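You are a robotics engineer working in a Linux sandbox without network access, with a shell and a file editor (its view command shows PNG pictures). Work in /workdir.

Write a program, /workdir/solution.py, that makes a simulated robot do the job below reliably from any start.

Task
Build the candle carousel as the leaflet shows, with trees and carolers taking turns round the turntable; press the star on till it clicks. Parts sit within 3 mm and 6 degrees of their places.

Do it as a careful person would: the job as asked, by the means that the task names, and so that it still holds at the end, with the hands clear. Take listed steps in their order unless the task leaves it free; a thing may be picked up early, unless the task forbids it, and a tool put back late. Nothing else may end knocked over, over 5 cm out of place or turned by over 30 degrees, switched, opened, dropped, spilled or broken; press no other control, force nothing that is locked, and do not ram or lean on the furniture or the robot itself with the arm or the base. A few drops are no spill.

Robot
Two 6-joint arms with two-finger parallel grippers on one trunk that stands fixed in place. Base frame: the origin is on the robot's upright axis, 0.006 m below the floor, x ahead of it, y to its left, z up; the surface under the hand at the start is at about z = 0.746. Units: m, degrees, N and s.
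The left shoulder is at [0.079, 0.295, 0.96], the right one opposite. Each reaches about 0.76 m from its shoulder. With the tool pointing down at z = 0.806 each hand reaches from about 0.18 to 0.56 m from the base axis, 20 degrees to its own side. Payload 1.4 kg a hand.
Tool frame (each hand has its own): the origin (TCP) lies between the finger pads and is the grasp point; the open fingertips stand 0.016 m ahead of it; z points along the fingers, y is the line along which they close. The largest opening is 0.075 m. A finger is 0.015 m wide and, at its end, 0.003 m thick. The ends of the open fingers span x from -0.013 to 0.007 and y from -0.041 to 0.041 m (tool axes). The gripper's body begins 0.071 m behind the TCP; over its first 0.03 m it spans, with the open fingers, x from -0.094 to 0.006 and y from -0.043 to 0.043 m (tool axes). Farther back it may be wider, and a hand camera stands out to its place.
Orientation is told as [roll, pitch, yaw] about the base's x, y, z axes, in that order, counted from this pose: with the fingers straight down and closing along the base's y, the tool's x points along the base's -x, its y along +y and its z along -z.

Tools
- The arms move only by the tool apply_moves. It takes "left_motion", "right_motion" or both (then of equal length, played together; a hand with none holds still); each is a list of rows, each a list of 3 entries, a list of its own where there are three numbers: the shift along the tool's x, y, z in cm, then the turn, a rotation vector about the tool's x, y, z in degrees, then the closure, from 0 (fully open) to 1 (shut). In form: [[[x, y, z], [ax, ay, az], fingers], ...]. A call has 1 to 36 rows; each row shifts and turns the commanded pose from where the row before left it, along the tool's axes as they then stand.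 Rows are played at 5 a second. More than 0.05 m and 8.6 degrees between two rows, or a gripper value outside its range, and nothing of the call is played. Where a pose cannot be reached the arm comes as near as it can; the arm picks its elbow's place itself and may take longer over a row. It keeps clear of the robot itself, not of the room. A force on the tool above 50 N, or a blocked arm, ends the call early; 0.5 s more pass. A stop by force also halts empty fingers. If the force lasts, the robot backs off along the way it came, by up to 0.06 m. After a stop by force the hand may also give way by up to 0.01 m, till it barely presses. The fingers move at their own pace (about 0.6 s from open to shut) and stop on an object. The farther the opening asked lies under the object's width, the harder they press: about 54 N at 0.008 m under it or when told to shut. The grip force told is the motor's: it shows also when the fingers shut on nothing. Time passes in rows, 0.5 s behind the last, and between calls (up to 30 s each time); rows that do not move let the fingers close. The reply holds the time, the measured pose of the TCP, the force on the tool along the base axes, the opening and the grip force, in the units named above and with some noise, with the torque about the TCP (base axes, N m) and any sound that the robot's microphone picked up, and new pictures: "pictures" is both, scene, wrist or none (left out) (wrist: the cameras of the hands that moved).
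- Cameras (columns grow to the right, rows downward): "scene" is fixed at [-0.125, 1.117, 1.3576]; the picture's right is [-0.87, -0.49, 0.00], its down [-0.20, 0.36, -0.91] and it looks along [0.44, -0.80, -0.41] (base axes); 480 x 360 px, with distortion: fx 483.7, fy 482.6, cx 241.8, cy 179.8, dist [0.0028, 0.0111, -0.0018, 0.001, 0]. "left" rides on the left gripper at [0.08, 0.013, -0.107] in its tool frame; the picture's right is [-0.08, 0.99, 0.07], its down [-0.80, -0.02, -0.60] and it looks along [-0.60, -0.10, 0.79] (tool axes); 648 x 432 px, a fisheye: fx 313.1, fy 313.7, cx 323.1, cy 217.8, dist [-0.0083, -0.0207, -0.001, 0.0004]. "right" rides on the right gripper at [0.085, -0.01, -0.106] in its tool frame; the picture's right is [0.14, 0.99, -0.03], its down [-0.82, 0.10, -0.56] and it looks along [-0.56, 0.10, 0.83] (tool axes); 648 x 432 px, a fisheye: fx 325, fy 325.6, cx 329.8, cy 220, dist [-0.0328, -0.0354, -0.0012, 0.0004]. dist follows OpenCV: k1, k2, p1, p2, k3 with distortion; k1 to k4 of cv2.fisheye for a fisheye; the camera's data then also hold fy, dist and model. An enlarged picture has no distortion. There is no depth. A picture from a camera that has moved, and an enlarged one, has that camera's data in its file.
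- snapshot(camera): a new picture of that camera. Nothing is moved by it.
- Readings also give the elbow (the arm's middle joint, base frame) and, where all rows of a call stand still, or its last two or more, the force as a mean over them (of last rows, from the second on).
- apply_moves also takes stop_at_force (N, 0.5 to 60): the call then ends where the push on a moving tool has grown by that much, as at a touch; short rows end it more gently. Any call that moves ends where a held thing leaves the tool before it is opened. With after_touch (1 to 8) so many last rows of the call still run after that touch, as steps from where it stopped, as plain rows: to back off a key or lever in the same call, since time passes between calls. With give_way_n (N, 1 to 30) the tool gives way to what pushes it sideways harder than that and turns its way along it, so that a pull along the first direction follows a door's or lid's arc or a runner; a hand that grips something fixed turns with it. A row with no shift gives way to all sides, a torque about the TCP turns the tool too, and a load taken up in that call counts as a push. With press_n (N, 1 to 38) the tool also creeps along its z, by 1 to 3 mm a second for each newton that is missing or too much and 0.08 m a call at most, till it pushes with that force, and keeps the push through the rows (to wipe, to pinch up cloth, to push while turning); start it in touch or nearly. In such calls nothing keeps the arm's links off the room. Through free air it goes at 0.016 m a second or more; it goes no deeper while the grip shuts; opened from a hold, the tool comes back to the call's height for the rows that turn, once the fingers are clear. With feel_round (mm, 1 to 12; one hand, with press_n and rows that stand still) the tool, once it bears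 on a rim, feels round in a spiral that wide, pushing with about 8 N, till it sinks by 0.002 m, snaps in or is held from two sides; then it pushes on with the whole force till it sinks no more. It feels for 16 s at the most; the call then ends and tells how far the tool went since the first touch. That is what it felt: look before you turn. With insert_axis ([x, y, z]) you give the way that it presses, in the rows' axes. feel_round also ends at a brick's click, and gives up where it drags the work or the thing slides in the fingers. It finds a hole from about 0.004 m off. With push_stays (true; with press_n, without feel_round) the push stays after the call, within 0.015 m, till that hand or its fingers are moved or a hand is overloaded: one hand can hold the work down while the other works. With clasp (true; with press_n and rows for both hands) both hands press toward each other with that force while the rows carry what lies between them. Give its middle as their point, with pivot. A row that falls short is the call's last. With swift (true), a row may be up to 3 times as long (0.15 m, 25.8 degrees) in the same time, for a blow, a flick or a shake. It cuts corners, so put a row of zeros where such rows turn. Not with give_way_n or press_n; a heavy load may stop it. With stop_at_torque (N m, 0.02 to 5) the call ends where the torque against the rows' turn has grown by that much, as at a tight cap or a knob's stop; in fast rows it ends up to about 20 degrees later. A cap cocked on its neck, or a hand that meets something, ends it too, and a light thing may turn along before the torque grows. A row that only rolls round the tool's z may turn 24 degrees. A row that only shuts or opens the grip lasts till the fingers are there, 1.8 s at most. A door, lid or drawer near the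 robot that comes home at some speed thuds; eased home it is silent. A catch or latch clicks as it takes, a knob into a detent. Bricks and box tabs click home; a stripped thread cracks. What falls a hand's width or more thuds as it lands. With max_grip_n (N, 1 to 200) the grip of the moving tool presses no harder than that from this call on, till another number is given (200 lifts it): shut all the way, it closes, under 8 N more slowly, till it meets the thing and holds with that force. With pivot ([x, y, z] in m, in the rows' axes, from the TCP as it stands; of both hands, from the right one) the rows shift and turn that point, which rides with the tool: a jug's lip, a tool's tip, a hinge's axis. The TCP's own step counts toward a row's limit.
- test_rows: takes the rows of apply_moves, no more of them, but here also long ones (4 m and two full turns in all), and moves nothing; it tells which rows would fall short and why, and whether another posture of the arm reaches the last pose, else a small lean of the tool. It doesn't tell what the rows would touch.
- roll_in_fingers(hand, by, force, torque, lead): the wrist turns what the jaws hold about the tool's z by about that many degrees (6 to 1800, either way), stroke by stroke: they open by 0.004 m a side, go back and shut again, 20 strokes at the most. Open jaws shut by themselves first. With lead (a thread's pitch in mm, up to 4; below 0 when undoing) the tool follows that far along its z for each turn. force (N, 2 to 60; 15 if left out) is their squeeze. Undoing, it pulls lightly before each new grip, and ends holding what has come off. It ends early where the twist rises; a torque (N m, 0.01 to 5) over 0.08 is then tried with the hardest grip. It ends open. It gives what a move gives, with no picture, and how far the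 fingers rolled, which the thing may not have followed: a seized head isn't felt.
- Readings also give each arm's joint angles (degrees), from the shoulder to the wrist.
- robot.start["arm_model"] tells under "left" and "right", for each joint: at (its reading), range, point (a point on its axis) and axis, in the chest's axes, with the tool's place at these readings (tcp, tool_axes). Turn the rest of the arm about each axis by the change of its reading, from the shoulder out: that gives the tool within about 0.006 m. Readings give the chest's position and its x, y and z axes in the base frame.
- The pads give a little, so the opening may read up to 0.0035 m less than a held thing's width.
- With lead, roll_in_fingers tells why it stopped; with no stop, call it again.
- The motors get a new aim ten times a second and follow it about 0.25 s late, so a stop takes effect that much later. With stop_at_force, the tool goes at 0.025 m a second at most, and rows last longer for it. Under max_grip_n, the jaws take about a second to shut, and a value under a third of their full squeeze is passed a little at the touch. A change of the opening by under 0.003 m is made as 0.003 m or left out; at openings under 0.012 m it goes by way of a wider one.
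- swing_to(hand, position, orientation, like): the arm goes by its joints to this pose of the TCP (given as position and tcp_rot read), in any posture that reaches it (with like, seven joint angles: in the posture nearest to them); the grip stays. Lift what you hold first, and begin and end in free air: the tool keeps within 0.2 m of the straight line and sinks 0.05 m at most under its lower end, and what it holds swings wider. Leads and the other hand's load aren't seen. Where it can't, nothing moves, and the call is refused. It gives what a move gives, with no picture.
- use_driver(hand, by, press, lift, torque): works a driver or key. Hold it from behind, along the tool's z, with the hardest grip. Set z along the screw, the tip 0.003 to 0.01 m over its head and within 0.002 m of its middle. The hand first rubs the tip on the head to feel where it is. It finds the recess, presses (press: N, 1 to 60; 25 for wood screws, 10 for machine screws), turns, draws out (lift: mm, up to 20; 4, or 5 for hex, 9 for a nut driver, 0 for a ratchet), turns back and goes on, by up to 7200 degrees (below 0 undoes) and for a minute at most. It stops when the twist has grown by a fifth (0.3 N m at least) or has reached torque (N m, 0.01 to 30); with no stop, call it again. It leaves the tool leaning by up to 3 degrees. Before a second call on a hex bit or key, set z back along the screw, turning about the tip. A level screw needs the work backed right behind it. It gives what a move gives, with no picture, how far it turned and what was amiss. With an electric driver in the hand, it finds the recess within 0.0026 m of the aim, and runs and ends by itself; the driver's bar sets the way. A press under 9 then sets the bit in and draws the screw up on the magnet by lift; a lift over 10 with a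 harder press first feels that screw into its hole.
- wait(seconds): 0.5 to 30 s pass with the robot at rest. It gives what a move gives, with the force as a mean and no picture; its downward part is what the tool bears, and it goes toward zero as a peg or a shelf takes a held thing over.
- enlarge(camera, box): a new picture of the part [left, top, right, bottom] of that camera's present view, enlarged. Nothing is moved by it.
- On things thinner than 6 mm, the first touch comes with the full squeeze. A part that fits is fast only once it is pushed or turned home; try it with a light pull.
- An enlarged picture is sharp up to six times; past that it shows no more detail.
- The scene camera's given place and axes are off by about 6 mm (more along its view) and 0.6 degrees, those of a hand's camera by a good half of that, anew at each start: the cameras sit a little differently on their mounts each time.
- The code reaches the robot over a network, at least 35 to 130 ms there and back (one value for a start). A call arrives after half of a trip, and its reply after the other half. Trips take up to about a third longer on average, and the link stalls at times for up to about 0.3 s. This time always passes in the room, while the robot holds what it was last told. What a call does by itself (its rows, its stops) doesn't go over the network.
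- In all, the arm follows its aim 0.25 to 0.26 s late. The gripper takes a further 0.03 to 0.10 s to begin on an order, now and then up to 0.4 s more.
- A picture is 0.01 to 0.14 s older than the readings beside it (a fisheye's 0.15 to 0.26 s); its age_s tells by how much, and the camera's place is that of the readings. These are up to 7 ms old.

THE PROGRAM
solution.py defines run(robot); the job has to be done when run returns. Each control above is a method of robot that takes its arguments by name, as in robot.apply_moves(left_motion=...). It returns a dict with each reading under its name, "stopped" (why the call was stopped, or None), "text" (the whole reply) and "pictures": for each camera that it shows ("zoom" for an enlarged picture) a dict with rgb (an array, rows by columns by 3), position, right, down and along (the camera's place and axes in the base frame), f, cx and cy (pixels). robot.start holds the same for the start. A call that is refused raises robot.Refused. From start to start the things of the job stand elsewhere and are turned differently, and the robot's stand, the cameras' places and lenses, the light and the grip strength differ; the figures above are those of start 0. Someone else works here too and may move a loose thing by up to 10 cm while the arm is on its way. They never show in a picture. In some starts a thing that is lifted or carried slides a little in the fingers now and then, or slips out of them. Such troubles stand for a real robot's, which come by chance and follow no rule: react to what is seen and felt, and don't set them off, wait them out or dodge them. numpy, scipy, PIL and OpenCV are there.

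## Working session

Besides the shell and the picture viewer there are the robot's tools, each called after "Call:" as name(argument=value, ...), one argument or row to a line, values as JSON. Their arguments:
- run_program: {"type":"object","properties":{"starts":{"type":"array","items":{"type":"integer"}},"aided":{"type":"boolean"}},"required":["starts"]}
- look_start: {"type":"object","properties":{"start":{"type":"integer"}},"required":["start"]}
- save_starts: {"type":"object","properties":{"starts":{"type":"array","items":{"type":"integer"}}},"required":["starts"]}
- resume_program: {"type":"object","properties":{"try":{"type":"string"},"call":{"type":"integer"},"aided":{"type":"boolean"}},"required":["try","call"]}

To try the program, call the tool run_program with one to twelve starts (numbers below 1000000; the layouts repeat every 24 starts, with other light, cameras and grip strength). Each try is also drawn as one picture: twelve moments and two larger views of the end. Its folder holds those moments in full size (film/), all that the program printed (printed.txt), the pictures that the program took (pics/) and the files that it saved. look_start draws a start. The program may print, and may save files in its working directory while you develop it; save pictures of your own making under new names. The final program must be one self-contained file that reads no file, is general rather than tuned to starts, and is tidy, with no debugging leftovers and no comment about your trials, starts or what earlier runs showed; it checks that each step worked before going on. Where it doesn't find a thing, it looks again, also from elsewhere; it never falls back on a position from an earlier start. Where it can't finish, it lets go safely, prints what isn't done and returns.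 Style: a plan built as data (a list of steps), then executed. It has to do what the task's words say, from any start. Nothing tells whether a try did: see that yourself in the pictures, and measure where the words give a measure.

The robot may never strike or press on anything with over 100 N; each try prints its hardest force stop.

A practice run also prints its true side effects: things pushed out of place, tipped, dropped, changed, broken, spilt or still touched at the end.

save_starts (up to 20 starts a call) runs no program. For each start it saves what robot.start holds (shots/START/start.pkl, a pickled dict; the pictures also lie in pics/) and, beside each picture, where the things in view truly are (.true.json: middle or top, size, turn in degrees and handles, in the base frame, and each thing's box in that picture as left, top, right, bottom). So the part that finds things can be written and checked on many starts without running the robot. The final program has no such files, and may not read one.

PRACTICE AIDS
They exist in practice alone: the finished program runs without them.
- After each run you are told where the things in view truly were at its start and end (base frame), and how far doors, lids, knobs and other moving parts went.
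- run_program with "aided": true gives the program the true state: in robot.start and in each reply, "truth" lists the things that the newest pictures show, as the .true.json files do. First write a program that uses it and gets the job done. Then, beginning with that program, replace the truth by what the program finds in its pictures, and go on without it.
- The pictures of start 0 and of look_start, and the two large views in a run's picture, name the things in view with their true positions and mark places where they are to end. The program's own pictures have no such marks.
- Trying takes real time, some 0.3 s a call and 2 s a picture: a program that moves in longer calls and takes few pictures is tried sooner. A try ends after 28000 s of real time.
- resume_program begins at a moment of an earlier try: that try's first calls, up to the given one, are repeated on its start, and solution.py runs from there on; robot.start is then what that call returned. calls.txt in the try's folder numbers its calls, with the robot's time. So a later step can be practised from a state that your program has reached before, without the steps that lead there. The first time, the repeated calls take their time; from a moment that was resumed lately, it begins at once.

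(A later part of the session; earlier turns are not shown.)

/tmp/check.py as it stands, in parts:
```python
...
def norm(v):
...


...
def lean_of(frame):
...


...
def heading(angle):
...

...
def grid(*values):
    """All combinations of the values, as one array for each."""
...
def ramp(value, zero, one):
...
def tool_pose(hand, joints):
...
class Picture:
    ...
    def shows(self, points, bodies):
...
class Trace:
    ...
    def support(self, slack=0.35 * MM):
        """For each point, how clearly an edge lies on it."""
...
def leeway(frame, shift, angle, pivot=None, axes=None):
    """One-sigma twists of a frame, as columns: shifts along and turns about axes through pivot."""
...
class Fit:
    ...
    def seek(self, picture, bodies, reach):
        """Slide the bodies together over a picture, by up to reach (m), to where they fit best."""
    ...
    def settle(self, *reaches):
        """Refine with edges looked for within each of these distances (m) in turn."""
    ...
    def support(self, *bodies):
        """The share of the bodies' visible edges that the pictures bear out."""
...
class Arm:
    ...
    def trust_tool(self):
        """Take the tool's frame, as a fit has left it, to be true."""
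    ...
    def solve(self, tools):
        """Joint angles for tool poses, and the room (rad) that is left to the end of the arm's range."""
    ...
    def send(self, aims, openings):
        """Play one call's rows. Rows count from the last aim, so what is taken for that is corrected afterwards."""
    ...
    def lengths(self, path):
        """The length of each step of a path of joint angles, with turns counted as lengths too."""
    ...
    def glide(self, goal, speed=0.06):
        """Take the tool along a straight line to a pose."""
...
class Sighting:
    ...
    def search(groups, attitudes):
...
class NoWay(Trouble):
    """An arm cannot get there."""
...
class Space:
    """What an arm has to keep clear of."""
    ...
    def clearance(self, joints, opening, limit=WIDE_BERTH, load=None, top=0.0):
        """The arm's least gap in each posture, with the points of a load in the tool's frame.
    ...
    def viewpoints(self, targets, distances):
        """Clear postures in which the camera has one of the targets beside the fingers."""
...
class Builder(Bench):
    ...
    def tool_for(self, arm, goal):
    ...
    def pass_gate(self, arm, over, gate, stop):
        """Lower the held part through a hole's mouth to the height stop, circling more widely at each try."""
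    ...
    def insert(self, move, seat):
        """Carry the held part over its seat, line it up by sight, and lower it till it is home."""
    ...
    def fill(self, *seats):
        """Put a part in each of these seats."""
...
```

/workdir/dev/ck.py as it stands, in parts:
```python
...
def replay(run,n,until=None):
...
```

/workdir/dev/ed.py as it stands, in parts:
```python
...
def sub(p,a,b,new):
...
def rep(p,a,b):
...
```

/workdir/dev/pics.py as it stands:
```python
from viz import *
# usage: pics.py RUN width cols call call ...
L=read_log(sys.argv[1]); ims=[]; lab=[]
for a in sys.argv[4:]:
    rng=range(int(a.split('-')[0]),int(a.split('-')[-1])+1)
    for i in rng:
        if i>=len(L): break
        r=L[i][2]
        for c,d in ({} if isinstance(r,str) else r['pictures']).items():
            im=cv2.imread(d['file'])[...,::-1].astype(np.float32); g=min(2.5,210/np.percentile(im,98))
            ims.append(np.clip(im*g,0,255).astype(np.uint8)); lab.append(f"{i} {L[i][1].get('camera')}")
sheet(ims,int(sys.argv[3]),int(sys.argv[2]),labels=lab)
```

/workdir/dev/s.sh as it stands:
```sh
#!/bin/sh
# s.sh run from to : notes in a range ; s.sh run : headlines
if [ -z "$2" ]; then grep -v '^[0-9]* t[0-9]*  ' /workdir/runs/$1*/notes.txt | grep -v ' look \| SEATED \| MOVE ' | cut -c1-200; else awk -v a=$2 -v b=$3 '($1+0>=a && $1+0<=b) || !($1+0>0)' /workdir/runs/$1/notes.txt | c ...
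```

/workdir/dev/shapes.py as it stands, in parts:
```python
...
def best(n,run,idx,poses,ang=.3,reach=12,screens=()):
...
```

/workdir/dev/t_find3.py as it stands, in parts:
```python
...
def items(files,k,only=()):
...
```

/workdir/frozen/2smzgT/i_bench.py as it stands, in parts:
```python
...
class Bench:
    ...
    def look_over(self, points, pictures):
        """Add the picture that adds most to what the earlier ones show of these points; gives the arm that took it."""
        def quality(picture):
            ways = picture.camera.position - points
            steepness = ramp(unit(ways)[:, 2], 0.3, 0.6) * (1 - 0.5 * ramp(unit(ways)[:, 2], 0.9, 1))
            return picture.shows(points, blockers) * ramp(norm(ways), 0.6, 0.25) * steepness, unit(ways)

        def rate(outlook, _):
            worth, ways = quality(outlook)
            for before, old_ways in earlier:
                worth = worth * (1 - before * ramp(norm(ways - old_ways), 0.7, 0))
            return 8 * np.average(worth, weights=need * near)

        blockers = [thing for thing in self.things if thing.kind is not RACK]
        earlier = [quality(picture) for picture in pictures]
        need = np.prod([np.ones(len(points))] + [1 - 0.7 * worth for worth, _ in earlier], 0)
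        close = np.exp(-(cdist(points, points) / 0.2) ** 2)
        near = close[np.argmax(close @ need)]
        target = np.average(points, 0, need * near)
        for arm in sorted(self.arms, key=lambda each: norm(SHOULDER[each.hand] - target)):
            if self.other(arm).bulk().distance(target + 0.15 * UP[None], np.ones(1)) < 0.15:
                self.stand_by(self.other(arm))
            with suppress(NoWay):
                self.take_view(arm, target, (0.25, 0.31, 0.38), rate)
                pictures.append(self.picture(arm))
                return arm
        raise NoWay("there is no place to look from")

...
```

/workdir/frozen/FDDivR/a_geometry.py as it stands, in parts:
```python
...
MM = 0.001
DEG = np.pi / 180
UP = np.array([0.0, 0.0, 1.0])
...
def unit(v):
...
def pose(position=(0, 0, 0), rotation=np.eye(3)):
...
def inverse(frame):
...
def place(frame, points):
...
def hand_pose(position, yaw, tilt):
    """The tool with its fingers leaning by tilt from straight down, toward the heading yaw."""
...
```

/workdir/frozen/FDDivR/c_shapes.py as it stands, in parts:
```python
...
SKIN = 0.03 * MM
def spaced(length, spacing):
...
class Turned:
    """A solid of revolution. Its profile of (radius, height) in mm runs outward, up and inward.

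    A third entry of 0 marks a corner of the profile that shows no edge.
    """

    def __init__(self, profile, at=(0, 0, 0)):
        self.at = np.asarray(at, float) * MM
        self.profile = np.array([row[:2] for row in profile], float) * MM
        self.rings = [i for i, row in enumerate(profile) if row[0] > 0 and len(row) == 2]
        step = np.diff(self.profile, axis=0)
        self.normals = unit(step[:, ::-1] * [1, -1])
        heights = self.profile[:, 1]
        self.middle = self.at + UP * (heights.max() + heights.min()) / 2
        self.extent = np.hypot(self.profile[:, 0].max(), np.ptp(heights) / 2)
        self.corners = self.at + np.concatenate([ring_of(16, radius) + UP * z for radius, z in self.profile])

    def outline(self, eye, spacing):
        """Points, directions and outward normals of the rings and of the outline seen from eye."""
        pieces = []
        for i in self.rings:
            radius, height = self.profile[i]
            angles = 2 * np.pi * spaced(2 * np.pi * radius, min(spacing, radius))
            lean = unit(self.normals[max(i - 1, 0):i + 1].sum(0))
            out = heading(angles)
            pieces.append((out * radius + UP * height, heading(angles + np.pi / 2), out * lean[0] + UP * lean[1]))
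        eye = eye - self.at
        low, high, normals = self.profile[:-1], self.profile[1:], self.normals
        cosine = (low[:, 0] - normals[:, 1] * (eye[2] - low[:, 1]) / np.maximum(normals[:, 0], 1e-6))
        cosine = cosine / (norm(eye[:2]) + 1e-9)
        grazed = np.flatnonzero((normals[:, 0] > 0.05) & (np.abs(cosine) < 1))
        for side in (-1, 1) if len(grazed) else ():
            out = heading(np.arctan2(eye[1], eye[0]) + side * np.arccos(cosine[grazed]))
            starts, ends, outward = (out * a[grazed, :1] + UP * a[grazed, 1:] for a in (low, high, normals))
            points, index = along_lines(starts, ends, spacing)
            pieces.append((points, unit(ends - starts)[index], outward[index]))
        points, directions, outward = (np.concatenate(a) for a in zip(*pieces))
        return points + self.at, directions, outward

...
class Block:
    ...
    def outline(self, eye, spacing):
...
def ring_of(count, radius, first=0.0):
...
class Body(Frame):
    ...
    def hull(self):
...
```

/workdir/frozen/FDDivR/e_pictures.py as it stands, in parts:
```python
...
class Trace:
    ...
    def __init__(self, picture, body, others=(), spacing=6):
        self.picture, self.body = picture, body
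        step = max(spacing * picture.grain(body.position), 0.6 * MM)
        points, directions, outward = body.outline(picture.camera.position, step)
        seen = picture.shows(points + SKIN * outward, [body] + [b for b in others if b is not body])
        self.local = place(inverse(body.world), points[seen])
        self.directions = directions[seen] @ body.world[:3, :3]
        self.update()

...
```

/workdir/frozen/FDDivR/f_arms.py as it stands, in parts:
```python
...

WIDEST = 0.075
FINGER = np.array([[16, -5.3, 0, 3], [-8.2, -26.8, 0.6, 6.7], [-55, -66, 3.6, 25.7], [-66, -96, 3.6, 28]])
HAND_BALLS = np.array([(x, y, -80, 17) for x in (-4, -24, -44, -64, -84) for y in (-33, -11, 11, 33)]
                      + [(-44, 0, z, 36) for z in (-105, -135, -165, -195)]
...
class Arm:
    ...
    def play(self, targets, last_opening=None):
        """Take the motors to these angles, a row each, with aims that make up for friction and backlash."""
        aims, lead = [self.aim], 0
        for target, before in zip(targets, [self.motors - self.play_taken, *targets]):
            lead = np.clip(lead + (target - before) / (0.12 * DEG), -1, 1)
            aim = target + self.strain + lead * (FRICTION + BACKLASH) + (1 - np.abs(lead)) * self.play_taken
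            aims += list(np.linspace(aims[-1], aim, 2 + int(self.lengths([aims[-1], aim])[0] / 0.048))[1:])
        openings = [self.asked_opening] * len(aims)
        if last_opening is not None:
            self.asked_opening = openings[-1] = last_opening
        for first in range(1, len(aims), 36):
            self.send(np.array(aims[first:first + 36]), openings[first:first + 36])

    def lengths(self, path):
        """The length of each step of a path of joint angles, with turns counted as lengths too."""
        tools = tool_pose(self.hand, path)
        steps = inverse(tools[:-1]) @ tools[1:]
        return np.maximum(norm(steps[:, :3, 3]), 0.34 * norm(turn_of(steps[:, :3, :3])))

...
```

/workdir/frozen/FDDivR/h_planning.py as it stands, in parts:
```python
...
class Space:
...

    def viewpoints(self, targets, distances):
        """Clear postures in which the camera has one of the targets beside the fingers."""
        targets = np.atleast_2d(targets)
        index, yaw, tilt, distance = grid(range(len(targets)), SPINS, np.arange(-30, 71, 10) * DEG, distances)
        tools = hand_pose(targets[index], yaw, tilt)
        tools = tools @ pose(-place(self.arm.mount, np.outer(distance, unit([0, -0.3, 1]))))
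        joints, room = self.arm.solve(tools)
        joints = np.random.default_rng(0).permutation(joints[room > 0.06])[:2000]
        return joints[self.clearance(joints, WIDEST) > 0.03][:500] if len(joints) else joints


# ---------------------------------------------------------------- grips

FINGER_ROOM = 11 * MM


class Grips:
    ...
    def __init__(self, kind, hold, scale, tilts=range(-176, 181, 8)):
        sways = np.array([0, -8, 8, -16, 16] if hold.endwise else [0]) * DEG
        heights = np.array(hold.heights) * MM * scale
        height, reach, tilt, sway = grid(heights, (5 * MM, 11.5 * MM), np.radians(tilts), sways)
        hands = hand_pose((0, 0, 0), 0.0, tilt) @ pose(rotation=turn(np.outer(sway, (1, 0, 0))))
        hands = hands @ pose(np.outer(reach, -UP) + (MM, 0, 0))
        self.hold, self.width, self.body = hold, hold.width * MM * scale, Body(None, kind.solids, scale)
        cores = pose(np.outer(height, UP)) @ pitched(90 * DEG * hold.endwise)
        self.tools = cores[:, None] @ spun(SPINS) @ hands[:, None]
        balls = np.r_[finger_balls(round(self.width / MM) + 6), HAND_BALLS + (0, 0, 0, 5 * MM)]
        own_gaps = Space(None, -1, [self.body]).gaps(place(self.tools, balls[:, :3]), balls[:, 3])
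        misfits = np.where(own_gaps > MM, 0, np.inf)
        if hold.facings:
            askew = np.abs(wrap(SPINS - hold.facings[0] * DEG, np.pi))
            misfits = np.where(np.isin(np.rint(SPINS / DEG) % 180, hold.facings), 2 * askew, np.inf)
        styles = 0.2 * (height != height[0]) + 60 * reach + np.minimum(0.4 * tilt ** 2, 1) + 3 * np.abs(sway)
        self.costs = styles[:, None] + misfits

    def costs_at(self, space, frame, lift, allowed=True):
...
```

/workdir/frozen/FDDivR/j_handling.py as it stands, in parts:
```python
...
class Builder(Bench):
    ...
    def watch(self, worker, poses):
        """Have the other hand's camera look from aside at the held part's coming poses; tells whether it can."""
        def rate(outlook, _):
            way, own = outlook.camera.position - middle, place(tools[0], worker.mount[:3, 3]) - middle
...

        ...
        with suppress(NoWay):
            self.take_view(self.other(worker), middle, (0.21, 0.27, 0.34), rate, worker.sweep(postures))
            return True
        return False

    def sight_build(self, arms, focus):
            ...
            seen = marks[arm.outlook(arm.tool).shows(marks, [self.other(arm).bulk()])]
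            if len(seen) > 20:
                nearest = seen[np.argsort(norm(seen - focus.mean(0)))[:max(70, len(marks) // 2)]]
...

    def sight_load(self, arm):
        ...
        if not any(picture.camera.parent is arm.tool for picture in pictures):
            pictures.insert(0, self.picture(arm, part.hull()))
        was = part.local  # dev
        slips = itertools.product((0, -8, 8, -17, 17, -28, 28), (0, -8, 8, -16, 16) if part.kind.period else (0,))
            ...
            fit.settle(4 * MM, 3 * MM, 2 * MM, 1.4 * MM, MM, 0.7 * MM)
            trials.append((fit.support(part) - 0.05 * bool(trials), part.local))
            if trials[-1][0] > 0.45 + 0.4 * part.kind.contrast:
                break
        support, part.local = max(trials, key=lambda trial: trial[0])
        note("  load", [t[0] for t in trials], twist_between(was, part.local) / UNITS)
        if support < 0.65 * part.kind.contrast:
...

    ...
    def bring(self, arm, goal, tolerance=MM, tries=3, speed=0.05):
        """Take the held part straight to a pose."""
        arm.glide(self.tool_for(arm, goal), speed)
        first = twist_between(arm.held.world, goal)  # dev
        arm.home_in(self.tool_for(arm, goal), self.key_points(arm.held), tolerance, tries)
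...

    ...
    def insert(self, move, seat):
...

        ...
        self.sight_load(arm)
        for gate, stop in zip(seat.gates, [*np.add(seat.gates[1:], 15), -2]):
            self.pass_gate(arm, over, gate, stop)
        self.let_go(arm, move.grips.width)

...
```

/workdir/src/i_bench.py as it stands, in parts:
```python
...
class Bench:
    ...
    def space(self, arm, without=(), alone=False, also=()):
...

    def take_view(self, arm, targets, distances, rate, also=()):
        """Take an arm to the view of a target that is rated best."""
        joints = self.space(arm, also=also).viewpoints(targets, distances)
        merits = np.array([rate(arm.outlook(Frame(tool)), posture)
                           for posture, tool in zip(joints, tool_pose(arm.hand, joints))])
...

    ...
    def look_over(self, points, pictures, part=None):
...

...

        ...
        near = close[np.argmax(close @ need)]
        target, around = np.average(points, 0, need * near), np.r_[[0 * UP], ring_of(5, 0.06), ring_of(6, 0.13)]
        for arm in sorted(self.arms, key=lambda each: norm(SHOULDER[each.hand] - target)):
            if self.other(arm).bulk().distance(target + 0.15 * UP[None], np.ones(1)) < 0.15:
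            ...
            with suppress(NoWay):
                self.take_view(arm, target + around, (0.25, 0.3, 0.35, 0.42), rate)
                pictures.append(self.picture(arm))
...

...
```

```bash
cd /workdir && sh dev/s.sh 029_start71 370 400 140 | head -30; sh dev/s.sh 029_start71 566 617 140 | grep -v " build \| approach " | head -40;  cd dev; cat gaps.py; python pics.py 029_start71 400 3 465-466 486-487 605-610
```

```text
371 t564   near [0.7 4.5 0.8 -0.7 -0.4 -0.9] ((car 0.21 0.65))
372 t564   close candle [0.6 0.2 0.4 -0.4 -0.5 -0.0] (0.90)
373 t566  approach [-0.1 0.0 0.1 0.0 -0.2 0.0] [-0.1 0.0 0.1 0.0 -0.2 0.0] open 36.70
374 t568  approach [-0.2 0.4 0.2 0.1 -0.1 -0.0] [-0.2 0.4 0.2 0.1 -0.1 -0.0] open 36.70
375 t569  approach [-0.4 0.3 -0.0 0.1 -0.2 -0.0] [-0.4 0.3 -0.0 0.1 -0.2 -0.0] open 36.70
376 t571  closed 12.40 of 13.21 [0.1 -0.0 0.1 -0.0 0.0 0.0] [-0.2 -0.2 0.1]
380 t576   build 1 0.79 ([0.0 0.0 0.0 0.0 0.0 0.0] [-1.7 4.7 -2.9 0.2 -0.2 0.2])
383 t581   build 2 0.76 ([0.5 5.5 -3.8 -0.1 -0.3 -0.4] [0.2 -0.1 0.3 -0.0 0.1 0.0])
383 t581   load (0.83) [0.6 -1.1 1.7 0.5 0.0 -0.1]
384 t583  bring [-0.6 0.3 -1.1 0.1 0.2 0.1] [-0.6 0.3 -1.1 0.1 0.2 0.1] [-0.6 0.9 0.2]
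386 t583   build 2 0.75 ([1.3 1.9 -0.2 0.2 -0.1 0.1] [0.0 -0.3 -0.2 0.1 -0.0 0.0])
386 t583   load (0.77) [0.0 -0.1 0.1 0.0 -0.1 -0.0]
386 t583  lined up [-2.0 -1.9 -0.8 -0.1 0.4 0.0]
387 t586  bring [0.3 0.5 0.3 0.0 -0.2 0.0] [0.3 0.5 0.3 0.0 -0.2 0.0] [-0.7 1.1 0.2]
389 t586   build 2 0.74 ([-0.6 -0.6 -0.1 0.0 0.1 -0.0] [0.1 0.1 0.1 -0.0 0.0 0.0])
389 t586   load (0.79) [-0.1 0.3 0.2 -0.1 -0.0 0.0]
389 t586  lined up [0.7 0.8 0.5 -0.1 -0.2 0.0]
392 t589   build 2 0.76 ([0.8 0.2 -0.1 -0.1 0.0 0.0] [-0.1 0.0 -0.3 0.0 -0.0 -0.0])
392 t589   load (0.76) [-0.6 0.1 -1.9 -0.1 -0.2 0.0]
392 t589  home 0.00 [-0.5 -0.3 -0.6 0.1 0.2 0.1]
396 t593   build 2 0.79 ([-2.0 -0.0 -0.6 -0.0 0.1 -0.1] [-0.2 0.2 0.2 -0.1 -0.0 -0.0])
396 t593 SEATED candle [0.0 -0.2 0.1 -0.8 0.4 -0.0] (0.75 0.70) at [85.0 -0.2 18.9]
396 t593 MOVE candle [-85.0 0.0 18.8] left 0.99 tilt 16.00 (44 54)
398 t598   near [2.9 1.0 -0.0 -0.4 0.3 0.3] ()
399 t598   close candle [0.5 -0.2 -1.0 0.9 0.4 0.0] (0.88)
400 t600  approach [0.5 0.0 0.2 -0.1 0.1 -0.1] [0.5 0.0 0.2 -0.1 0.1 -0.1] open 35.90
566 t850   close candle [-0.8 -0.4 1.4 -0.2 -0.0 0.0] (0.94)
566 t850  scrutiny candle [329.7 352.7 771.8] 0.36 merit 0.72 0.94 spare 0.33
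566 t850 BASE [397.2 28.8 733.8] [0.0 0.0 0.0]
566 t850 MOVE candle [-85.0 0.0 18.8] left 0.98 tilt 16.00 (44 54)
568 t855   near [-0.3 2.0 2.9 0.3 -0.5 0.3] ()
569 t855   close candle [-0.3 0.6 -0.6 -0.1 0.3 -0.0] (0.88)
573 t862  closed 12.00 of 13.21 [-0.1 -0.1 0.3 0.0 0.0 0.0] [0.2 0.2 0.3]
577 t875   load (0.49 0.42 0.61 0.46 0.64 0.50 0.60 0.27) [-12.5 -0.6 -3.7 -0.0 -13.7 0.0]
578 t879  bring [-0.2 0.5 -0.5 0.1 0.0 -0.0] [-0.2 0.5 -0.5 0.1 0.0 -0.0] [0.1 0.0 1.0]
579 t879   load (0.68) [0.4 -0.1 -0.5 0.2 1.1 0.1]
579 t879  lined up [-2.2 -0.6 -0.1 -0.8 0.5 -0.3]
583 t884  bring [0.2 -0.4 3.2 -0.3 -0.1 0.0] [0.0 -0.5 0.3 -0.0 -0.0 -0.1] [0.3 0.4 -0.7]
584 t884   load (0.67) [-0.5 0.1 -0.1 -0.0 -0.4 -0.0]
584 t884  lined up [0.5 0.1 0.6 0.2 -0.2 -0.1]
586 t886   load (0.66) [0.1 0.0 0.1 -0.1 0.1 -0.0]
586 t886  home 0.00 [0.1 0.7 -9.1 -0.1 0.4 0.2]
587 t888  bring [0.1 -0.5 1.3 -0.3 -0.1 -0.0] [0.1 -0.5 1.3 -0.3 -0.1 -0.0] [0.6 0.4 -0.6]
588 t889  bring [0.0 -0.3 -0.0 -0.1 -0.0 -0.0] [0.0 -0.3 -0.0 -0.1 -0.0 -0.0] [-0.3 -0.4 -1.1]
589 t889   load (0.68) [0.3 -0.1 0.0 0.1 0.2 0.1]
589 t889  lined up [0.3 0.4 1.0 -0.1 -0.0 -0.1]
591 t893   load (0.66) [-0.3 0.1 -0.1 -0.1 -0.2 -0.0]
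591 t893  home 1.50 [-0.5 0.6 -9.3 0.4 -0.0 0.0]
592 t895  bring [-0.2 -1.0 2.4 -0.1 0.0 -0.0] [-0.2 -1.0 2.4 -0.1 0.0 -0.0] [0.3 -0.1 -0.2]
593 t896  bring [-0.5 -0.0 0.0 0.0 0.1 -0.0] [-0.5 -0.0 0.0 0.0 0.1 -0.0] [0.0 0.7 0.1]
594 t896   load (0.67) [0.1 0.0 0.0 -0.0 0.1 -0.0]
594 t896  lined up [-0.6 0.8 0.9 0.1 0.3 0.0]
596 t900   load (0.65) [-0.2 -0.0 -0.2 0.1 -0.2 0.0]
596 t900  home 2.50 [-1.0 0.2 -9.3 -0.1 -0.1 0.2]
597 t902  bring [-0.4 -1.3 1.4 -0.3 -0.1 0.1] [-0.4 -1.3 1.4 -0.3 -0.1 0.1] [0.2 -0.5 -0.5]
598 t904  bring [-0.1 -0.5 1.1 0.2 0.0 -0.1] [-0.1 -0.5 1.1 0.2 0.0 -0.1] [0.2 -0.6 0.2]
599 t904   load (0.67) [0.3 0.0 0.2 -0.1 0.3 -0.1]
599 t904  lined up [-0.1 -0.1 2.6 0.3 0.2 -0.3]
601 t908   load (0.66) [-0.3 -0.1 -0.1 0.1 -0.3 0.1]
601 t908  home 2.50 [-0.3 0.6 -9.2 0.0 -0.3 0.2]
602 t910  bring [-1.0 0.8 -0.2 0.3 0.1 -0.1] [-1.0 0.8 -0.2 0.3 0.1 -0.1] [0.7 -2.8 -1.1]
604 t912  bring [-0.8 0.6 -1.0 0.2 0.0 -0.0] [-0.1 -0.5 -0.2 -0.0 -0.1 -0.0] [1.2 -0.7 0.2]
605 t912   load (0.70) [0.1 0.0 0.2 -0.0 0.2 -0.0]
605 t912  lined up [-0.1 -0.0 1.2 0.2 0.2 -0.1]
607 t918   load (0.61 0.51 0.01 0.54 0.44 0.39 0.26 0.32) [-0.1 0.0 -0.1 0.0 -0.2 0.0]
607 t918  home 3.50 [-2.4 -4.2 -0.5 -0.7 -0.1 -0.1]
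from ck import *
# gaps.py run ck last : least gaps along the commanded rows
run,n,last=sys.argv[1],int(sys.argv[2]),int(sys.argv[3]); B=restore(run,n,R()); L=read_log(run)
prev=[l[2] for l in L[:n+1] if isinstance(l[2],dict) and 'left_position' in l[2]][-1]
for i in range(n+1,last+1):
    _,k,r,*_=L[i]
    for a in B.arms:
        if a.hand+'_motion' in k:
            T=read_tool(r,a.hand); Ts=[T]
            for row in k[a.hand+'_motion'][::-1]:
                for _ in range(4): T=T@inverse(pose(np.array(row[0])/400,turn(np.array(row[1])*DEG/4))); Ts.append(T)
            m=joints_for(a.hand,np.array(Ts[::-1]))[0]; j=m+a.slack(m); c,rad=a.balls(j,max(r[a.hand+'_opening'],prev[a.hand+'_opening'])); out=[]
            for t in B.things:
                d=(t.distance(c.reshape(-1,3),np.ones(c.size//3)).reshape(c.shape[:2])-rad); s,b=np.unravel_index(d.argmin(),d.shape)
                if d.min()<.022: out.append(f"{t.kind.name}{np.round(t.middle[:2],2)} {d.min()/MM:.0f}mm row{s//4} ball{np.round(place(inverse(tool_pose(a.hand,j[s])),c[s,b])/MM)}")
            print(i,a.hand[0],len(k[a.hand+'_motion']),r[a.hand+'_contact_force'],'; '.join(out))
    if isinstance(r,dict) and 'left_position' in r: prev=r
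```

View /tmp/m.png

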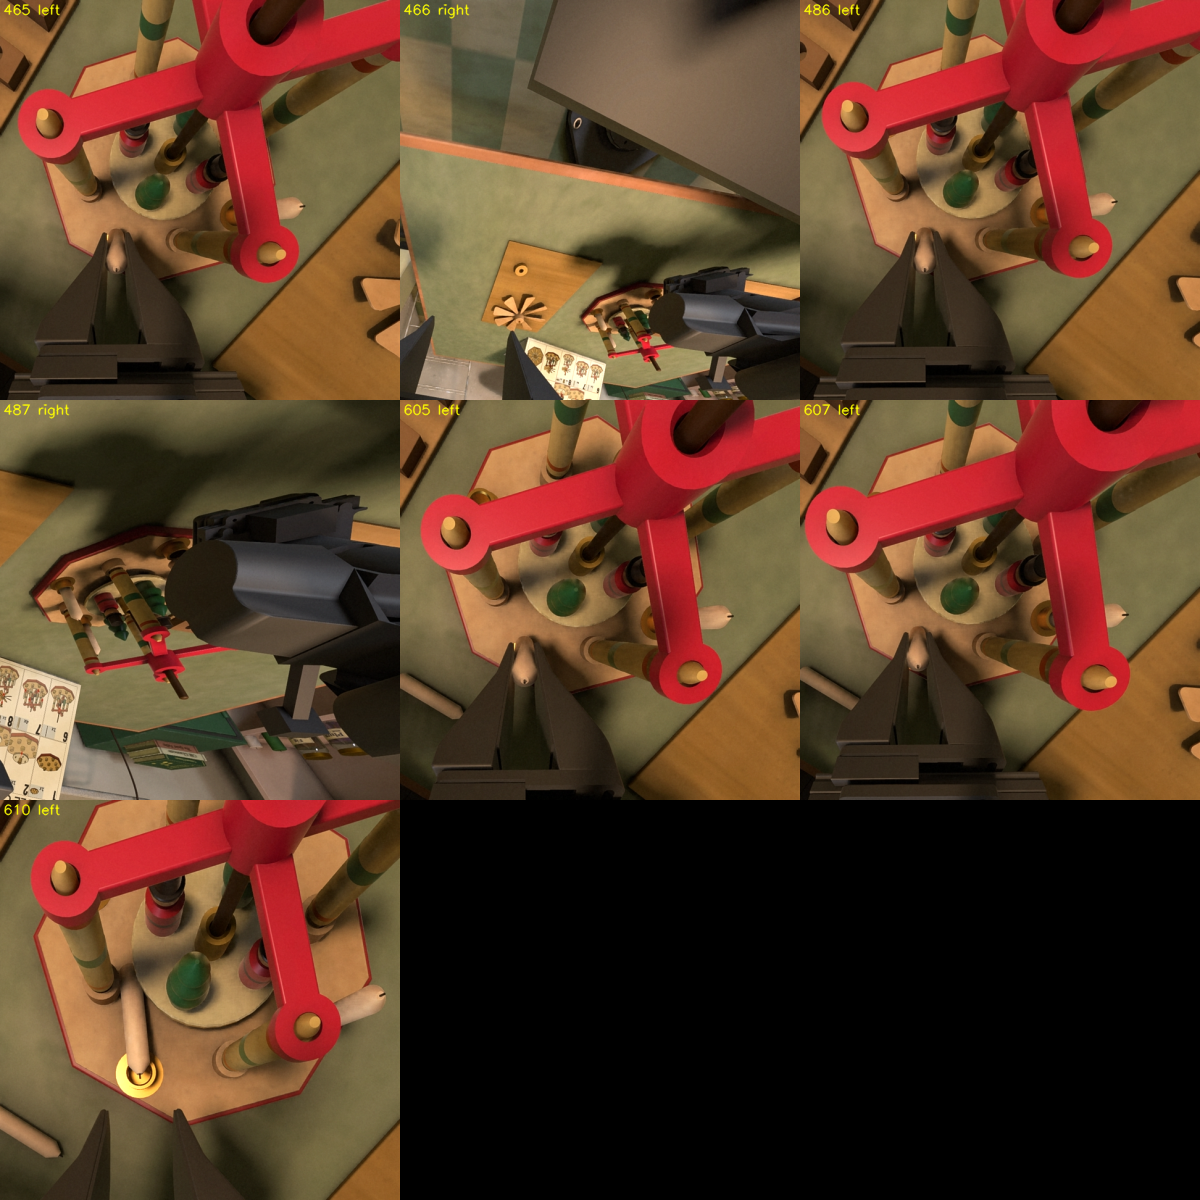

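```bash
cd /workdir/dev && python - <<'E'
import glob,re,numpy as np
from collections import defaultdict
D=defaultdict(list)
for f in glob.glob('../runs/02[4-9]*/notes.txt'):
    kind=None
    for l in open(f):
        m=re.search(r'MOVE (\w+)',l)
        if m: kind=m[1]
        m=re.search(r' home (\S+) \[(.*)\]',l)
        if m:
            v=np.array(m[2].split(),float); D[kind].append((round(np.hypot(*v[:2]),1),v[2],float(m[1]),f[8:19]+':'+l.split()[0]))
for k,v in D.items():
    v.sort(); print(k,len(v),'retries',sum(x[2]>0 for x in v),'median',v[len(v)//2][0],[(float(a),float(b),c,d) for a,b,c,d in v[-4:]])
from load import *
for h in (132,142):
  for t in (-24,-32,-40,-48):
    T=pose(h*MM*UP)@hand_pose((0,0,0),0.,t*DEG)@pose(-5*MM*UP); f=place(inverse(T),np.zeros(3))-np.array([.082,0,-.107]); print(h,t,np.arccos(unit(f)@unit([-.58,0,.81]))/DEG)
E
cat ../src/a_geometry.py | sed -n 1,129p
```

```text
turntable 17 retries 0 median 0.5 [(0.6, 0.1, 0.0, '026_start58:81'), (0.6, 0.1, 0.0, '028_start63:93'), (0.6, 0.1, 0.0, '029_start65:85'), (0.7, 0.0, 0.0, '029_start72:111')]
tree 33 retries 0 median 0.6 [(1.1, -1.0, 0.0, '026_start55:163'), (1.1, 0.2, 0.0, '028_start69:201'), (1.2, 0.1, 0.0, '029_start66:199'), (1.6, -0.3, 0.0, '029_start68:161')]
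caroler 35 retries 2 median 0.5 [(0.9, -0.1, 0.0, '026_start58:152'), (0.9, 0.1, 0.0, '028_start70:247'), (1.2, -5.3, 0.0, '028_start63:216'), (1.3, -2.1, 0.0, '029_start65:143')]
pillar 73 retries 9 median 0.4 [(1.0, -3.3, 0.0, '028_start70:329'), (1.1, -2.8, 0.0, '026_start60:250'), (1.3, -12.2, 0.0, '029_start72:281'), (1.4, -3.3, 0.0, '029_start65:395')]
cross 16 retries 0 median 0.9 [(1.4, -0.1, 0.0, '028_start63:359'), (1.6, -0.1, 0.0, '026_start57:401'), (1.7, -0.3, 0.0, '029_start65:447'), (1.7, -0.2, 0.0, '029_start66:326')]
spindle 32 retries 1 median 1.5 [(2.8, 0.2, 0.0, '028_start63:386'), (3.3, -0.6, 0.0, '026_start59:334'), (7.6, -83.7, 0.0, '029_start72:387'), (8.8, 2.8, 1.5, '029_start72:398')]
candle 70 retries 8 median 0.6 [(3.3, -22.8, 2.5, '029_start71:459'), (3.8, -23.4, 1.5, '029_start71:431'), (3.8, -9.7, 3.5, '029_start71:515'), (4.8, -0.5, 3.5, '029_start71:607')]
fan 14 retries 0 median 1.0 [(2.4, 0.3, 0.0, '026_start56:507'), (2.9, 0.3, 0.0, '028_start69:494'), (3.5, 0.3, 0.0, '026_start55:525'), (5.6, 0.7, 0.0, '029_start68:487')]
star 16 retries 2 median 0.6 [(0.9, -0.2, 1.5, '028_start63:589'), (2.1, -7.0, 0.0, '028_start63:566'), (3.5, -7.4, 0.0, '028_start67:597'), (6.6, -1.1, 0.0, '026_start56:586')]
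132 -24 5.345725275192816
132 -32 1.4468605318216115
132 -40 2.452522385953496
132 -48 6.351438857326611
142 -24 5.569436025280273
142 -32 1.5237319468102717
142 -40 2.5217378791508116
142 -48 6.567418574596901
import itertools
from collections.abc import Callable, Sequence
from contextlib import suppress
from dataclasses import dataclass, replace
from functools import lru_cache

import cv2
import numpy as np
from scipy.optimize import least_squares
from scipy.sparse.csgraph import dijkstra
from scipy.spatial import ConvexHull
from scipy.spatial.distance import cdist
from scipy.spatial.transform import Rotation

MM = 0.001
DEG = np.pi / 180
UP = np.array([0.0, 0.0, 1.0])
HANDS = ("left", "right")
FINGERS_DOWN = np.diag([-1.0, 1.0, -1.0])


class Trouble(Exception):
    """A step did not work."""


# ---------------------------------------------------------------- geometry

def unit(v):
    v = np.asarray(v, float)
    return v / (np.linalg.norm(v, axis=-1, keepdims=True) + 1e-12)


def norm(v):
    return np.linalg.norm(v, axis=-1)


def turn(rotvec):
    rotvec = np.asarray(rotvec, float)
    return cv2.Rodrigues(rotvec)[0] if rotvec.ndim == 1 else Rotation.from_rotvec(rotvec).as_matrix()


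def turn_of(matrix):
    return Rotation.from_matrix(matrix).as_rotvec()


def turn_onto(a, b):
    """The shortest rotation that takes direction a to direction b."""
    axis = np.cross(a, b)
    return turn(unit(axis) * np.arctan2(norm(axis), np.dot(a, b)))


def pose(position=(0, 0, 0), rotation=np.eye(3)):
    result = np.zeros(np.broadcast_shapes(np.shape(position)[:-1], np.shape(rotation)[:-2]) + (4, 4))
    result[..., :3, :3], result[..., :3, 3], result[..., 3, 3] = rotation, position, 1
    return result


def inverse(frame):
    return np.linalg.inv(frame)


def place(frame, points):
    origin = frame[:3, 3] if frame.ndim == 2 else frame[..., None, :3, 3]
    return np.asarray(points, float) @ frame[..., :3, :3].swapaxes(-1, -2) + origin


def shifted(frame, shift):
    return pose(frame[..., :3, 3] + shift, frame[..., :3, :3])


def nudged(frame, twist):
    """The frame shifted by twist[:3] and turned about its own origin by twist[3:]."""
    return pose(frame[:3, 3] + twist[:3], turn(twist[3:]) @ frame[:3, :3])


def twist_between(a, b):
    return np.r_[b[:3, 3] - a[:3, 3], turn_of(b[:3, :3] @ a[:3, :3].T)]


def lean_of(frame):
    return np.arccos(np.clip(frame[..., 2, 2], -1, 1))


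def lies(frame):
    return lean_of(frame) > 45 * DEG


def yaw_of(frame):
    level = turn_onto(frame[:3, 2], UP) @ frame[:3, 0]
    return np.arctan2(level[1], level[0])


def heading(angle):
    return np.stack([np.cos(angle), np.sin(angle), np.zeros_like(angle)], -1)


def wrap(angle, period=2 * np.pi):
    return (angle + period / 2) % period - period / 2


def spun(angle):
    return pose(rotation=turn(np.multiply.outer(angle, UP)))


def pitched(angle):
    return pose(rotation=turn(np.multiply.outer(angle, [0, 1, 0])))


def hand_pose(position, yaw, tilt):
    """The tool with its fingers leaning by tilt from straight down, toward the heading yaw."""
    return pose(position) @ spun(yaw) @ pitched(-tilt) @ pose(rotation=FINGERS_DOWN)


def grid(*values):
    """All combinations of the values, as one array for each."""
    return [a.ravel() for a in np.meshgrid(*values, indexing="ij")]


def ramp(value, zero, one):
    return np.clip((value - zero) / (one - zero), 0, 1)


def peaks(points, scores, apart, count):
    """Indices of the best scores whose points keep apart from each other."""
    scores, found = scores.copy(), []
    while len(found) < count and len(scores) and scores.max() > -np.inf:
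        found.append(int(scores.argmax()))
        scores[norm(points - points[found[-1]]) < apart] = -np.inf
    return found
```

```bash
cd /workdir/dev && grep -c "home [123]" ../runs/02[4-9]*/notes.txt | grep -v ":0" | tr '\n' ' '; sh s.sh 029_start72 262 300 150 | grep -v approach; sh s.sh 029_start72 376 400 150 | grep -v approach;  python - <<'E'
from load import *
for h in (132,142):
  for t in (16,24,32,40,48):
    T=pose(h*MM*UP)@hand_pose((0,0,0),0.,t*DEG)@pose(-5*MM*UP); f=place(inverse(T),np.zeros(3))-np.array([.082,0,-.107]); print(h,t,np.arccos(unit(f)@unit([-.58,0,.81]))/DEG)
E
```

```text
../runs/026_start55/notes.txt:2 ../runs/026_start56/notes.txt:1 ../runs/026_start57/notes.txt:4 ../runs/026_start60/notes.txt:1 ../runs/028_start63/notes.txt:3 ../runs/028_start67/notes.txt:1 ../runs/029_start71/notes.txt:8 ../runs/029_start72/notes.txt:2 264 t418   build 1 0.73 ([0.0 0.0 0.0 0.0 0.0 0.0] [0.3 -1.0 -4.2 0.4 -0.7 -0.0])
267 t425   build 2 0.69 ([-0.6 0.6 -2.4 0.1 -0.0 -0.0] [0.0 -0.2 0.6 -0.0 -0.1 0.0])
267 t425   load (0.54 0.48 0.46 0.43 0.21 0.14 0.21 0.15) [-0.1 -1.0 0.5 0.3 -0.2 -0.1]
268 t428  bring [-0.1 -0.6 -1.0 0.0 0.1 -0.1] [-0.1 -0.6 -1.0 0.0 0.1 -0.1] [-0.1 0.4 0.1]
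270 t428   build 2 0.69 ([-0.4 -0.5 -0.1 0.1 -0.0 -0.1] [0.1 0.0 -0.1 0.0 -0.0 -0.0])
270 t428   load (0.55 0.49 0.48 0.52 0.22 0.33 0.22 0.19) [-1.6 0.2 -3.5 -0.1 0.2 0.0]
270 t428  lined up [0.1 -0.3 -4.8 -0.2 0.1 -0.0]
272 t431  bring [0.7 -0.8 0.5 -0.1 -0.0 -0.0] [0.0 0.1 -0.1 -0.1 0.0 -0.0] [-0.5 0.6 -0.5]
274 t431   build 2 0.69 ([-0.1 0.1 -0.3 0.1 -0.0 -0.0] [0.0 -0.0 0.1 -0.0 0.0 -0.0])
274 t431   load (0.55 0.51 0.48 0.49 0.27 0.30 0.15 0.19) [1.8 -0.1 4.1 0.0 0.1 0.0]
274 t431  lined up [0.1 -0.1 4.7 -0.3 -0.1 0.0]
276 t435  bring [0.8 -0.7 0.7 -0.1 0.0 0.0] [0.6 -0.6 0.9 -0.1 0.0 0.0] [-1.0 -0.3 -1.1]
278 t435   build 2 0.70 ([0.8 0.4 0.2 -0.0 -0.1 0.1] [0.1 -0.0 -0.1 0.0 -0.0 0.0])
278 t435   load (0.51 0.49 0.49 0.50 0.20 0.29 0.11 0.22) [-0.3 0.4 -0.7 -0.2 -0.3 0.1]
278 t435  lined up [-0.6 -1.2 -0.1 -0.0 0.4 -0.1]
281 t438   build 2 0.69 ([0.3 0.3 0.9 -0.2 0.1 0.1] [-0.3 0.1 0.1 -0.0 -0.0 -0.0])
281 t438   load (0.58 0.49 0.49 0.49 0.23 0.15 0.11 0.32) [-0.0 -0.2 0.0 0.1 -0.0 -0.1]
281 t438  home 0.00 [-0.4 1.2 -12.2 0.5 -0.0 -0.1]
282 t441  bring [0.5 -0.4 2.1 -0.2 -0.3 -0.1] [0.5 -0.4 2.1 -0.2 -0.3 -0.1] [-0.2 -0.6 -0.8]
285 t444  bring [-0.9 1.4 -1.4 0.1 0.1 -0.0] [0.6 0.2 0.1 0.1 0.0 0.0] [2.0 -2.3 -0.2]
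287 t444   build 2 0.68 ([-0.2 -0.7 -0.7 0.2 -0.0 -0.2] [-0.1 0.1 -0.2 0.0 -0.0 -0.0])
287 t444   load (0.51 0.46 0.43 0.47 0.28 0.11 0.11 0.21) [1.3 0.1 0.4 -0.0 0.3 0.0]
287 t444  lined up [1.2 -0.3 1.6 -0.4 -0.1 0.2]
290 t449   build 2 0.69 ([-0.4 0.0 -0.0 -0.1 0.0 -0.0] [0.2 -0.1 0.1 0.0 0.0 0.0])
290 t449   load (0.59) [-1.1 0.0 -0.5 -0.1 0.0 0.0]
290 t449  home 1.50 [-0.1 0.7 -0.0 -0.0 -0.1 0.0]
294 t453   build 2 0.71 ([-0.4 1.3 -0.0 0.1 -0.0 -0.1] [0.0 -0.0 0.0 -0.0 0.0 -0.0])
294 t453 SEATED pillar [-0.0 -0.2 0.1 -0.5 0.3 0.0] (0.71 0.65) at [-48.1 -48.3 18.3]
294 t453 MOVE pillar [48.1 48.1 18.2] left 0.80 tilt 24.00 (70 98)
296 t458   near [2.4 0.5 -1.2 0.0 0.6 0.3] ()
297 t458   close pillar [-0.5 0.3 1.1 -0.2 -0.2 0.0] (0.68)
378 t566   build 1 0.78 ([0.0 0.0 0.0 0.0 0.0 0.0] [-1.6 -0.8 -2.2 0.1 -0.2 -0.0])
380 t570   build 1 0.71 ([0.0 0.0 0.0 0.0 0.0 0.0] [-0.7 0.2 -0.5 0.1 -0.1 -0.0])
381 t570   load (0.77) [-2.1 -0.3 -2.1 -0.0 0.1 0.1]
382 t573  bring [0.9 0.1 0.3 -0.1 -0.1 0.0] [0.9 0.1 0.3 -0.1 -0.1 0.0] [0.7 -1.3 0.1]
383 t573   build 1 0.73 ([0.0 0.0 0.0 0.0 0.0 0.0] [0.4 -0.1 0.2 -0.0 0.0 0.1])
384 t573   load (0.75) [0.1 0.1 -0.4 -0.0 0.2 0.0]
384 t573  lined up [1.1 -0.2 0.0 -0.3 -0.2 0.0]
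386 t578   build 1 0.57 ([0.0 0.0 0.0 0.0 0.0 0.0] [-1.2 0.9 0.7 -0.2 -0.2 -0.1])
387 t578   load (0.42 0.40 0.39 0.49 0.41 0.53 0.40 0.85) [48.5 1.1 -71.1 -0.1 31.7 0.2]
387 t578  home 0.00 [5.5 5.3 -83.7 -8.0 -12.6 0.0]
388 t582  bring [0.8 0.7 1.2 -0.0 -0.0 0.1] [0.8 0.7 1.2 -0.0 -0.0 0.1] [0.2 0.3 0.8]
389 t584  bring [-0.8 0.0 0.4 0.1 0.0 -0.3] [-0.8 0.0 0.4 0.1 0.0 -0.3] [-0.2 -0.7 0.7]
390 t584   build 1 0.72 ([0.0 0.0 0.0 0.0 0.0 0.0] [0.9 -0.9 -1.0 0.3 0.1 0.1])
391 t584   load (0.78) [1.6 -0.2 -5.0 0.0 1.9 -0.1]
391 t584  lined up [3.5 -3.1 0.5 -1.1 -1.5 -0.2]
393 t587  bring [1.2 1.0 0.8 -0.1 -0.0 0.2] [0.1 -0.1 0.8 -0.1 -0.1 -0.0] [-0.7 0.5 0.6]
394 t587   build 1 0.74 ([0.0 0.0 0.0 0.0 0.0 0.0] [0.2 0.0 0.3 -0.0 0.0 0.0])
395 t587   load (0.79) [-0.5 -0.1 0.3 0.0 0.1 -0.0]
395 t587  lined up [-0.2 0.2 0.3 -0.2 -0.2 0.0]
398 t594   build 2 0.76 ([-1.5 -0.4 -4.1 -0.3 -0.3 -0.4] [1.0 -0.6 0.4 0.1 0.2 0.1])
398 t594   load (0.58 0.82) [0.8 0.3 -9.1 0.0 4.2 0.2]
398 t594  home 1.50 [7.3 -5.0 2.8 -2.7 -3.0 0.4]
399 t597  bring [-0.1 -0.4 0.4 -0.2 -0.1 -0.0] [-0.1 -0.4 0.4 -0.2 -0.1 -0.0] [-0.6 1.1 0.1]
132 16 24.79392968141179
132 24 28.664593815316234
132 32 32.52433716761537
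132 40 36.370150844854386
132 48 40.19809193488368
142 16 25.81881028128817
142 24 29.877266791957286
142 32 33.9406626926141
142 40 38.010359671813596
142 48 42.08814259804445
```

```bash
cd /workdir/dev && cp -r ../src /tmp/src_029 && python - <<'E'
from ed import *
# outline
rep('c','''    A third entry of 0 marks a corner of the profile that shows no edge.
''','''    A third entry of 0 marks a soft corner of the profile, which shows only where it is the outline.
''')
rep('c','''        self.rings = [i for i, row in enumerate(profile) if row[0] > 0 and len(row) == 2]
''','''        self.rings = [(i, len(row) == 2) for i, row in enumerate(profile) if row[0] > 0]
''')
sub('c','''        pieces = []
        for i in self.rings:''','''        low, high, normals = self.profile[:-1]''','''        pieces, eye = [], eye - self.at
        for i, sharp in self.rings:
            (radius, height), faces = self.profile[i], self.normals[max(i - 1, 0):i + 1]
            angles, lean = 2 * np.pi * spaced(2 * np.pi * radius, min(spacing, radius)), unit(faces.sum(0))
            if not sharp:
                facing = np.outer(heading(angles) @ eye - radius, faces[:, 0]) + (eye[2] - height) * faces[:, 1]
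                angles = angles[facing[:, 0] * facing[:, -1] < 0]
            out = heading(angles)
            pieces.append((out * radius + UP * height, heading(angles + np.pi / 2), out * lean[0] + UP * lean[1]))
''')
rep('e','''        seen = picture.shows(points + SKIN * outward, [body] + [b for b in others if b is not body])
''','''        foreshortening = ramp(norm(np.cross(directions, unit(points - picture.camera.position))), 0, 0.6)
        seen = picture.shows(points + SKIN * outward, [body] + [b for b in others if b is not body])
        seen &= np.diff(np.rint(np.cumsum(foreshortening)), prepend=0) > 0
''')
# grips
rep('h','''FINGER_ROOM = 11 * MM
''','''FINGER_ROOM = 11 * MM
USUAL_EYE, USUAL_GAZE = np.array([0.082, 0, -0.107]), unit([-0.58, 0, 0.81])
''')
rep('h','''        self.costs = styles[:, None] + misfits
''','''        eyes, gazes = place(self.tools[:, 0], USUAL_EYE[None])[:, 0], self.tools[:, 0, :3, :3] @ USUAL_GAZE
        foot_unseen = ramp((unit(-eyes) * gazes).sum(1), np.cos(30 * DEG), np.cos(42 * DEG))
        seen_end_on = ramp(norm(unit(eyes - cores[:, :3, 3])[:, :2]), 0.6, 0.3) * (kind in (PILLAR, CANDLE))
        self.costs = (styles + 3 * foot_unseen + 0.7 * seen_end_on)[:, None] + misfits
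''')
sub('h','''    def viewpoints(self''','''

# ---------------------------------------------------------------- grips''','''    def viewpoints(self, target, distances, enough):
        """Clear postures in which the camera has the target beside the fingers or, to get enough, farther off."""
        for around in ([0 * UP], np.r_[[0 * UP], ring_of(5, 0.06), ring_of(6, 0.13)]):
            index, yaw, tilt, distance = grid(range(len(around)), SPINS, np.arange(-30, 71, 10) * DEG, distances)
            tools = hand_pose((target + around)[index], yaw, tilt)
            tools = tools @ pose(-place(self.arm.mount, np.outer(distance, unit([0, -0.3, 1]))))
            joints, room = self.arm.solve(tools)
            joints = np.random.default_rng(0).permutation(joints[room > 0.06])[:2000]
            joints = joints[self.clearance(joints, WIDEST) > 0.03] if len(joints) else joints
            if len(joints) >= enough:
                break
        return joints[:500]
''')
rep('i','''    def take_view(self, arm, targets, distances, rate, also=()):
        """Take an arm to the view of a target that is rated best."""
        joints = self.space(arm, also=also).viewpoints(targets, distances)
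''','''    def take_view(self, arm, target, distances, rate, also=(), choices=25):
        """Take an arm to the view of a target that is rated best."""
        joints = self.space(arm, also=also).viewpoints(target, distances, choices)
''')
rep('i','''        target, around = np.average(points, 0, need * near), np.r_[[0 * UP], ring_of(5, 0.06), ring_of(6, 0.13)]
''','''        target = np.average(points, 0, need * near)
''')
rep('i','''self.take_view(arm, target + around, (0.25, 0.3, 0.35, 0.42), rate)''','''self.take_view(arm, target, (0.25, 0.3, 0.35, 0.42), rate, choices=np.inf)''')
rep('j','''middle, (0.21, 0.27, 0.34), rate''','''middle, (0.21, 0.27, 0.34, 0.42), rate''')
# rows
sub('f','''        aims, lead = [self.aim], 0
''','''    def lengths(self''','''        aims, lead = [], 0
        for target, before in zip(targets, [self.motors - self.play_taken, *targets]):
            lead = np.clip(lead + (target - before) / (0.12 * DEG), -1, 1)
            aims.append(target + self.strain + lead * (FRICTION + BACKLASH) + (1 - np.abs(lead)) * self.play_taken)
        while aims:
            rows = [self.aim]
            while aims and len(rows) <= MOST_ROWS:
                pieces = 1 + int(self.lengths([rows[-1], aims[0]])[0] / 0.046)
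                rows.append(aims.pop(0) if pieces == 1 else rows[-1] + (aims[0] - rows[-1]) / pieces)
            openings = [self.asked_opening] * len(rows)
            if last_opening is not None and not aims:
                self.asked_opening = openings[-1] = last_opening
            self.send(np.array(rows[1:]), openings[1:])

''')
rep('f','''WIDEST = 0.075
''','''WIDEST = 0.075
MOST_ROWS = 36
''')
# load
rep('j','''            if len(seen) > 20:''','''            if len(seen) > 8:''')
rep('j','''            pictures.insert(0, self.picture(arm, part.hull()))
''','''            fit = Fit(pictures, [part], {arm.tool: leeway(arm.tool, 4 * MM, 0.5 * DEG)}, self.things)
            for picture in pictures:
                fit.seek(picture, [part], 12 * MM).settle(4 * MM, 3 * MM, 2 * MM, MM)
            arm.trust_tool()
            pictures.insert(0, self.picture(arm, part.hull()))
''')
rep('j','''            trials.append((fit.support(part) - 0.05 * bool(trials), part.local))
            if trials[-1][0] > 0.45 + 0.4 * part.kind.contrast:
                break
        support, part.local = max(trials, key=lambda trial: trial[0])
''','''            doubt = 0.04 * bool(trials) + 0.3 * max(lean_of(inverse(arm.grasp) @ part.local) - 4 * DEG, 0)
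            trials.append((fit.support(part) - doubt, part.local))
            if trials[-1][0] > 0.42 + 0.4 * part.kind.contrast:
                break
        support, part.local = max(trials, key=lambda trial: trial[0])
''')
rep('j','''        arm.glide(self.tool_for(arm, goal), speed)
''','''        if arm.solve(self.tool_for(arm, goal))[1] < -0.05:
            raise NoWay(f"the {arm.held.kind.name} sits too far askew in the fingers")
        arm.glide(self.tool_for(arm, goal), speed)
''')
rep('j','''        for gate, stop in zip(seat.gates, [*np.add(seat.gates[1:], 15), -2]):
            self.pass_gate(arm, over, gate, stop)
''','''        for gate in seat.gates:
            self.pass_gate(arm, over, gate, -2 if gate == seat.gates[-1] else gate - 14)
''')
E
cat ed.py; grep -n "def skeleton" -A4 ../src/c_shapes.py; cat > /tmp/r1.py <<'E'
from ck import *
import load as L
for n in (170,208,243):
    B,r=replay('029_start65',n,n+1)
    orr=L.Space.route
    def rt(s,g,o,l=None):
        try: return orr(s,g,o,l)
        except NoWay as e:
            print('route',e,o,s.arm.opening,s.arm.asked_opening,[round(s.clearance(g[None],w)[0]/MM,1) for w in (.03,.04,.05,.06,.075)],s.arm.solve(tool_pose(s.arm.hand,g))[1]); raise
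    L.Space.route=rt
    try: B.fill(*PLAN[5].seats)
    except (End,Trouble): pass
    L.Space.route=orr
E
SRC=/tmp/src_029 python - < /tmp/r1.py 2>&1 | tail -30
```

```text
import glob
def F(p): return glob.glob('/workdir/src/'+p+'*')[0] if len(p)==1 else p
def sub(p,a,b,new):
    p=F(p); s=open(p).read(); assert s.count(a)==1,(a,s.count(a)); i=s.index(a); j=s.index(b,i+1) if b else len(s); open(p,'w').write(s[:i]+new+s[j:])
def rep(p,a,b):
    p=F(p); s=open(p).read(); assert s.count(a)==1,(a,s.count(a)); open(p,'w').write(s.replace(a,b))
231:    def skeleton(self):
232-        """A few points, in its own frame, that stand for the body."""
233-        points = np.concatenate([solid.outline(np.ones(3), 8 * MM)[0] for solid in self.solids]) * self.scale
234-        return points[peaks(points, norm(points - points.mean(0)), 12 * MM, 90)]
170 t0 STAGE caroler left 5.63 for inf hold (15 19)
route there is no room for the left arm 0.075 0.0339 0.075 [np.float64(15.5), np.float64(13.2), np.float64(8.6), np.float64(5.6), np.float64(-0.9)] 0.6347473999812874
route there is no room for the left arm 0.075 0.0339 0.075 [np.float64(15.5), np.float64(13.2), np.float64(8.6), np.float64(5.6), np.float64(-0.9)] 0.6347473999812874
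208 t0 STAGE caroler left 8.84 for inf hold (15 19)
route there is no room for the left arm 0.075 0.0745 0.075 [np.float64(17.1), np.float64(15.9), np.float64(11.0), np.float64(6.2), np.float64(-1.2)] 0.47230614256532516
route there is no room for the left arm 0.075 0.0745 0.075 [np.float64(17.1), np.float64(15.9), np.float64(11.0), np.float64(6.2), np.float64(-1.2)] 0.47230614256532516
243 t0 STAGE caroler left 12.87 for inf hold (15 19)
route there is no room for the left arm 0.075 0.0745 0.075 [np.float64(18.1), np.float64(16.7), np.float64(11.9), np.float64(7.0), np.float64(-0.3)] 0.45969444320404557
route there is no room for the left arm 0.075 0.0745 0.075 [np.float64(18.1), np.float64(16.7), np.float64(11.9), np.float64(7.0), np.float64(-0.3)] 0.45969444320404557
```

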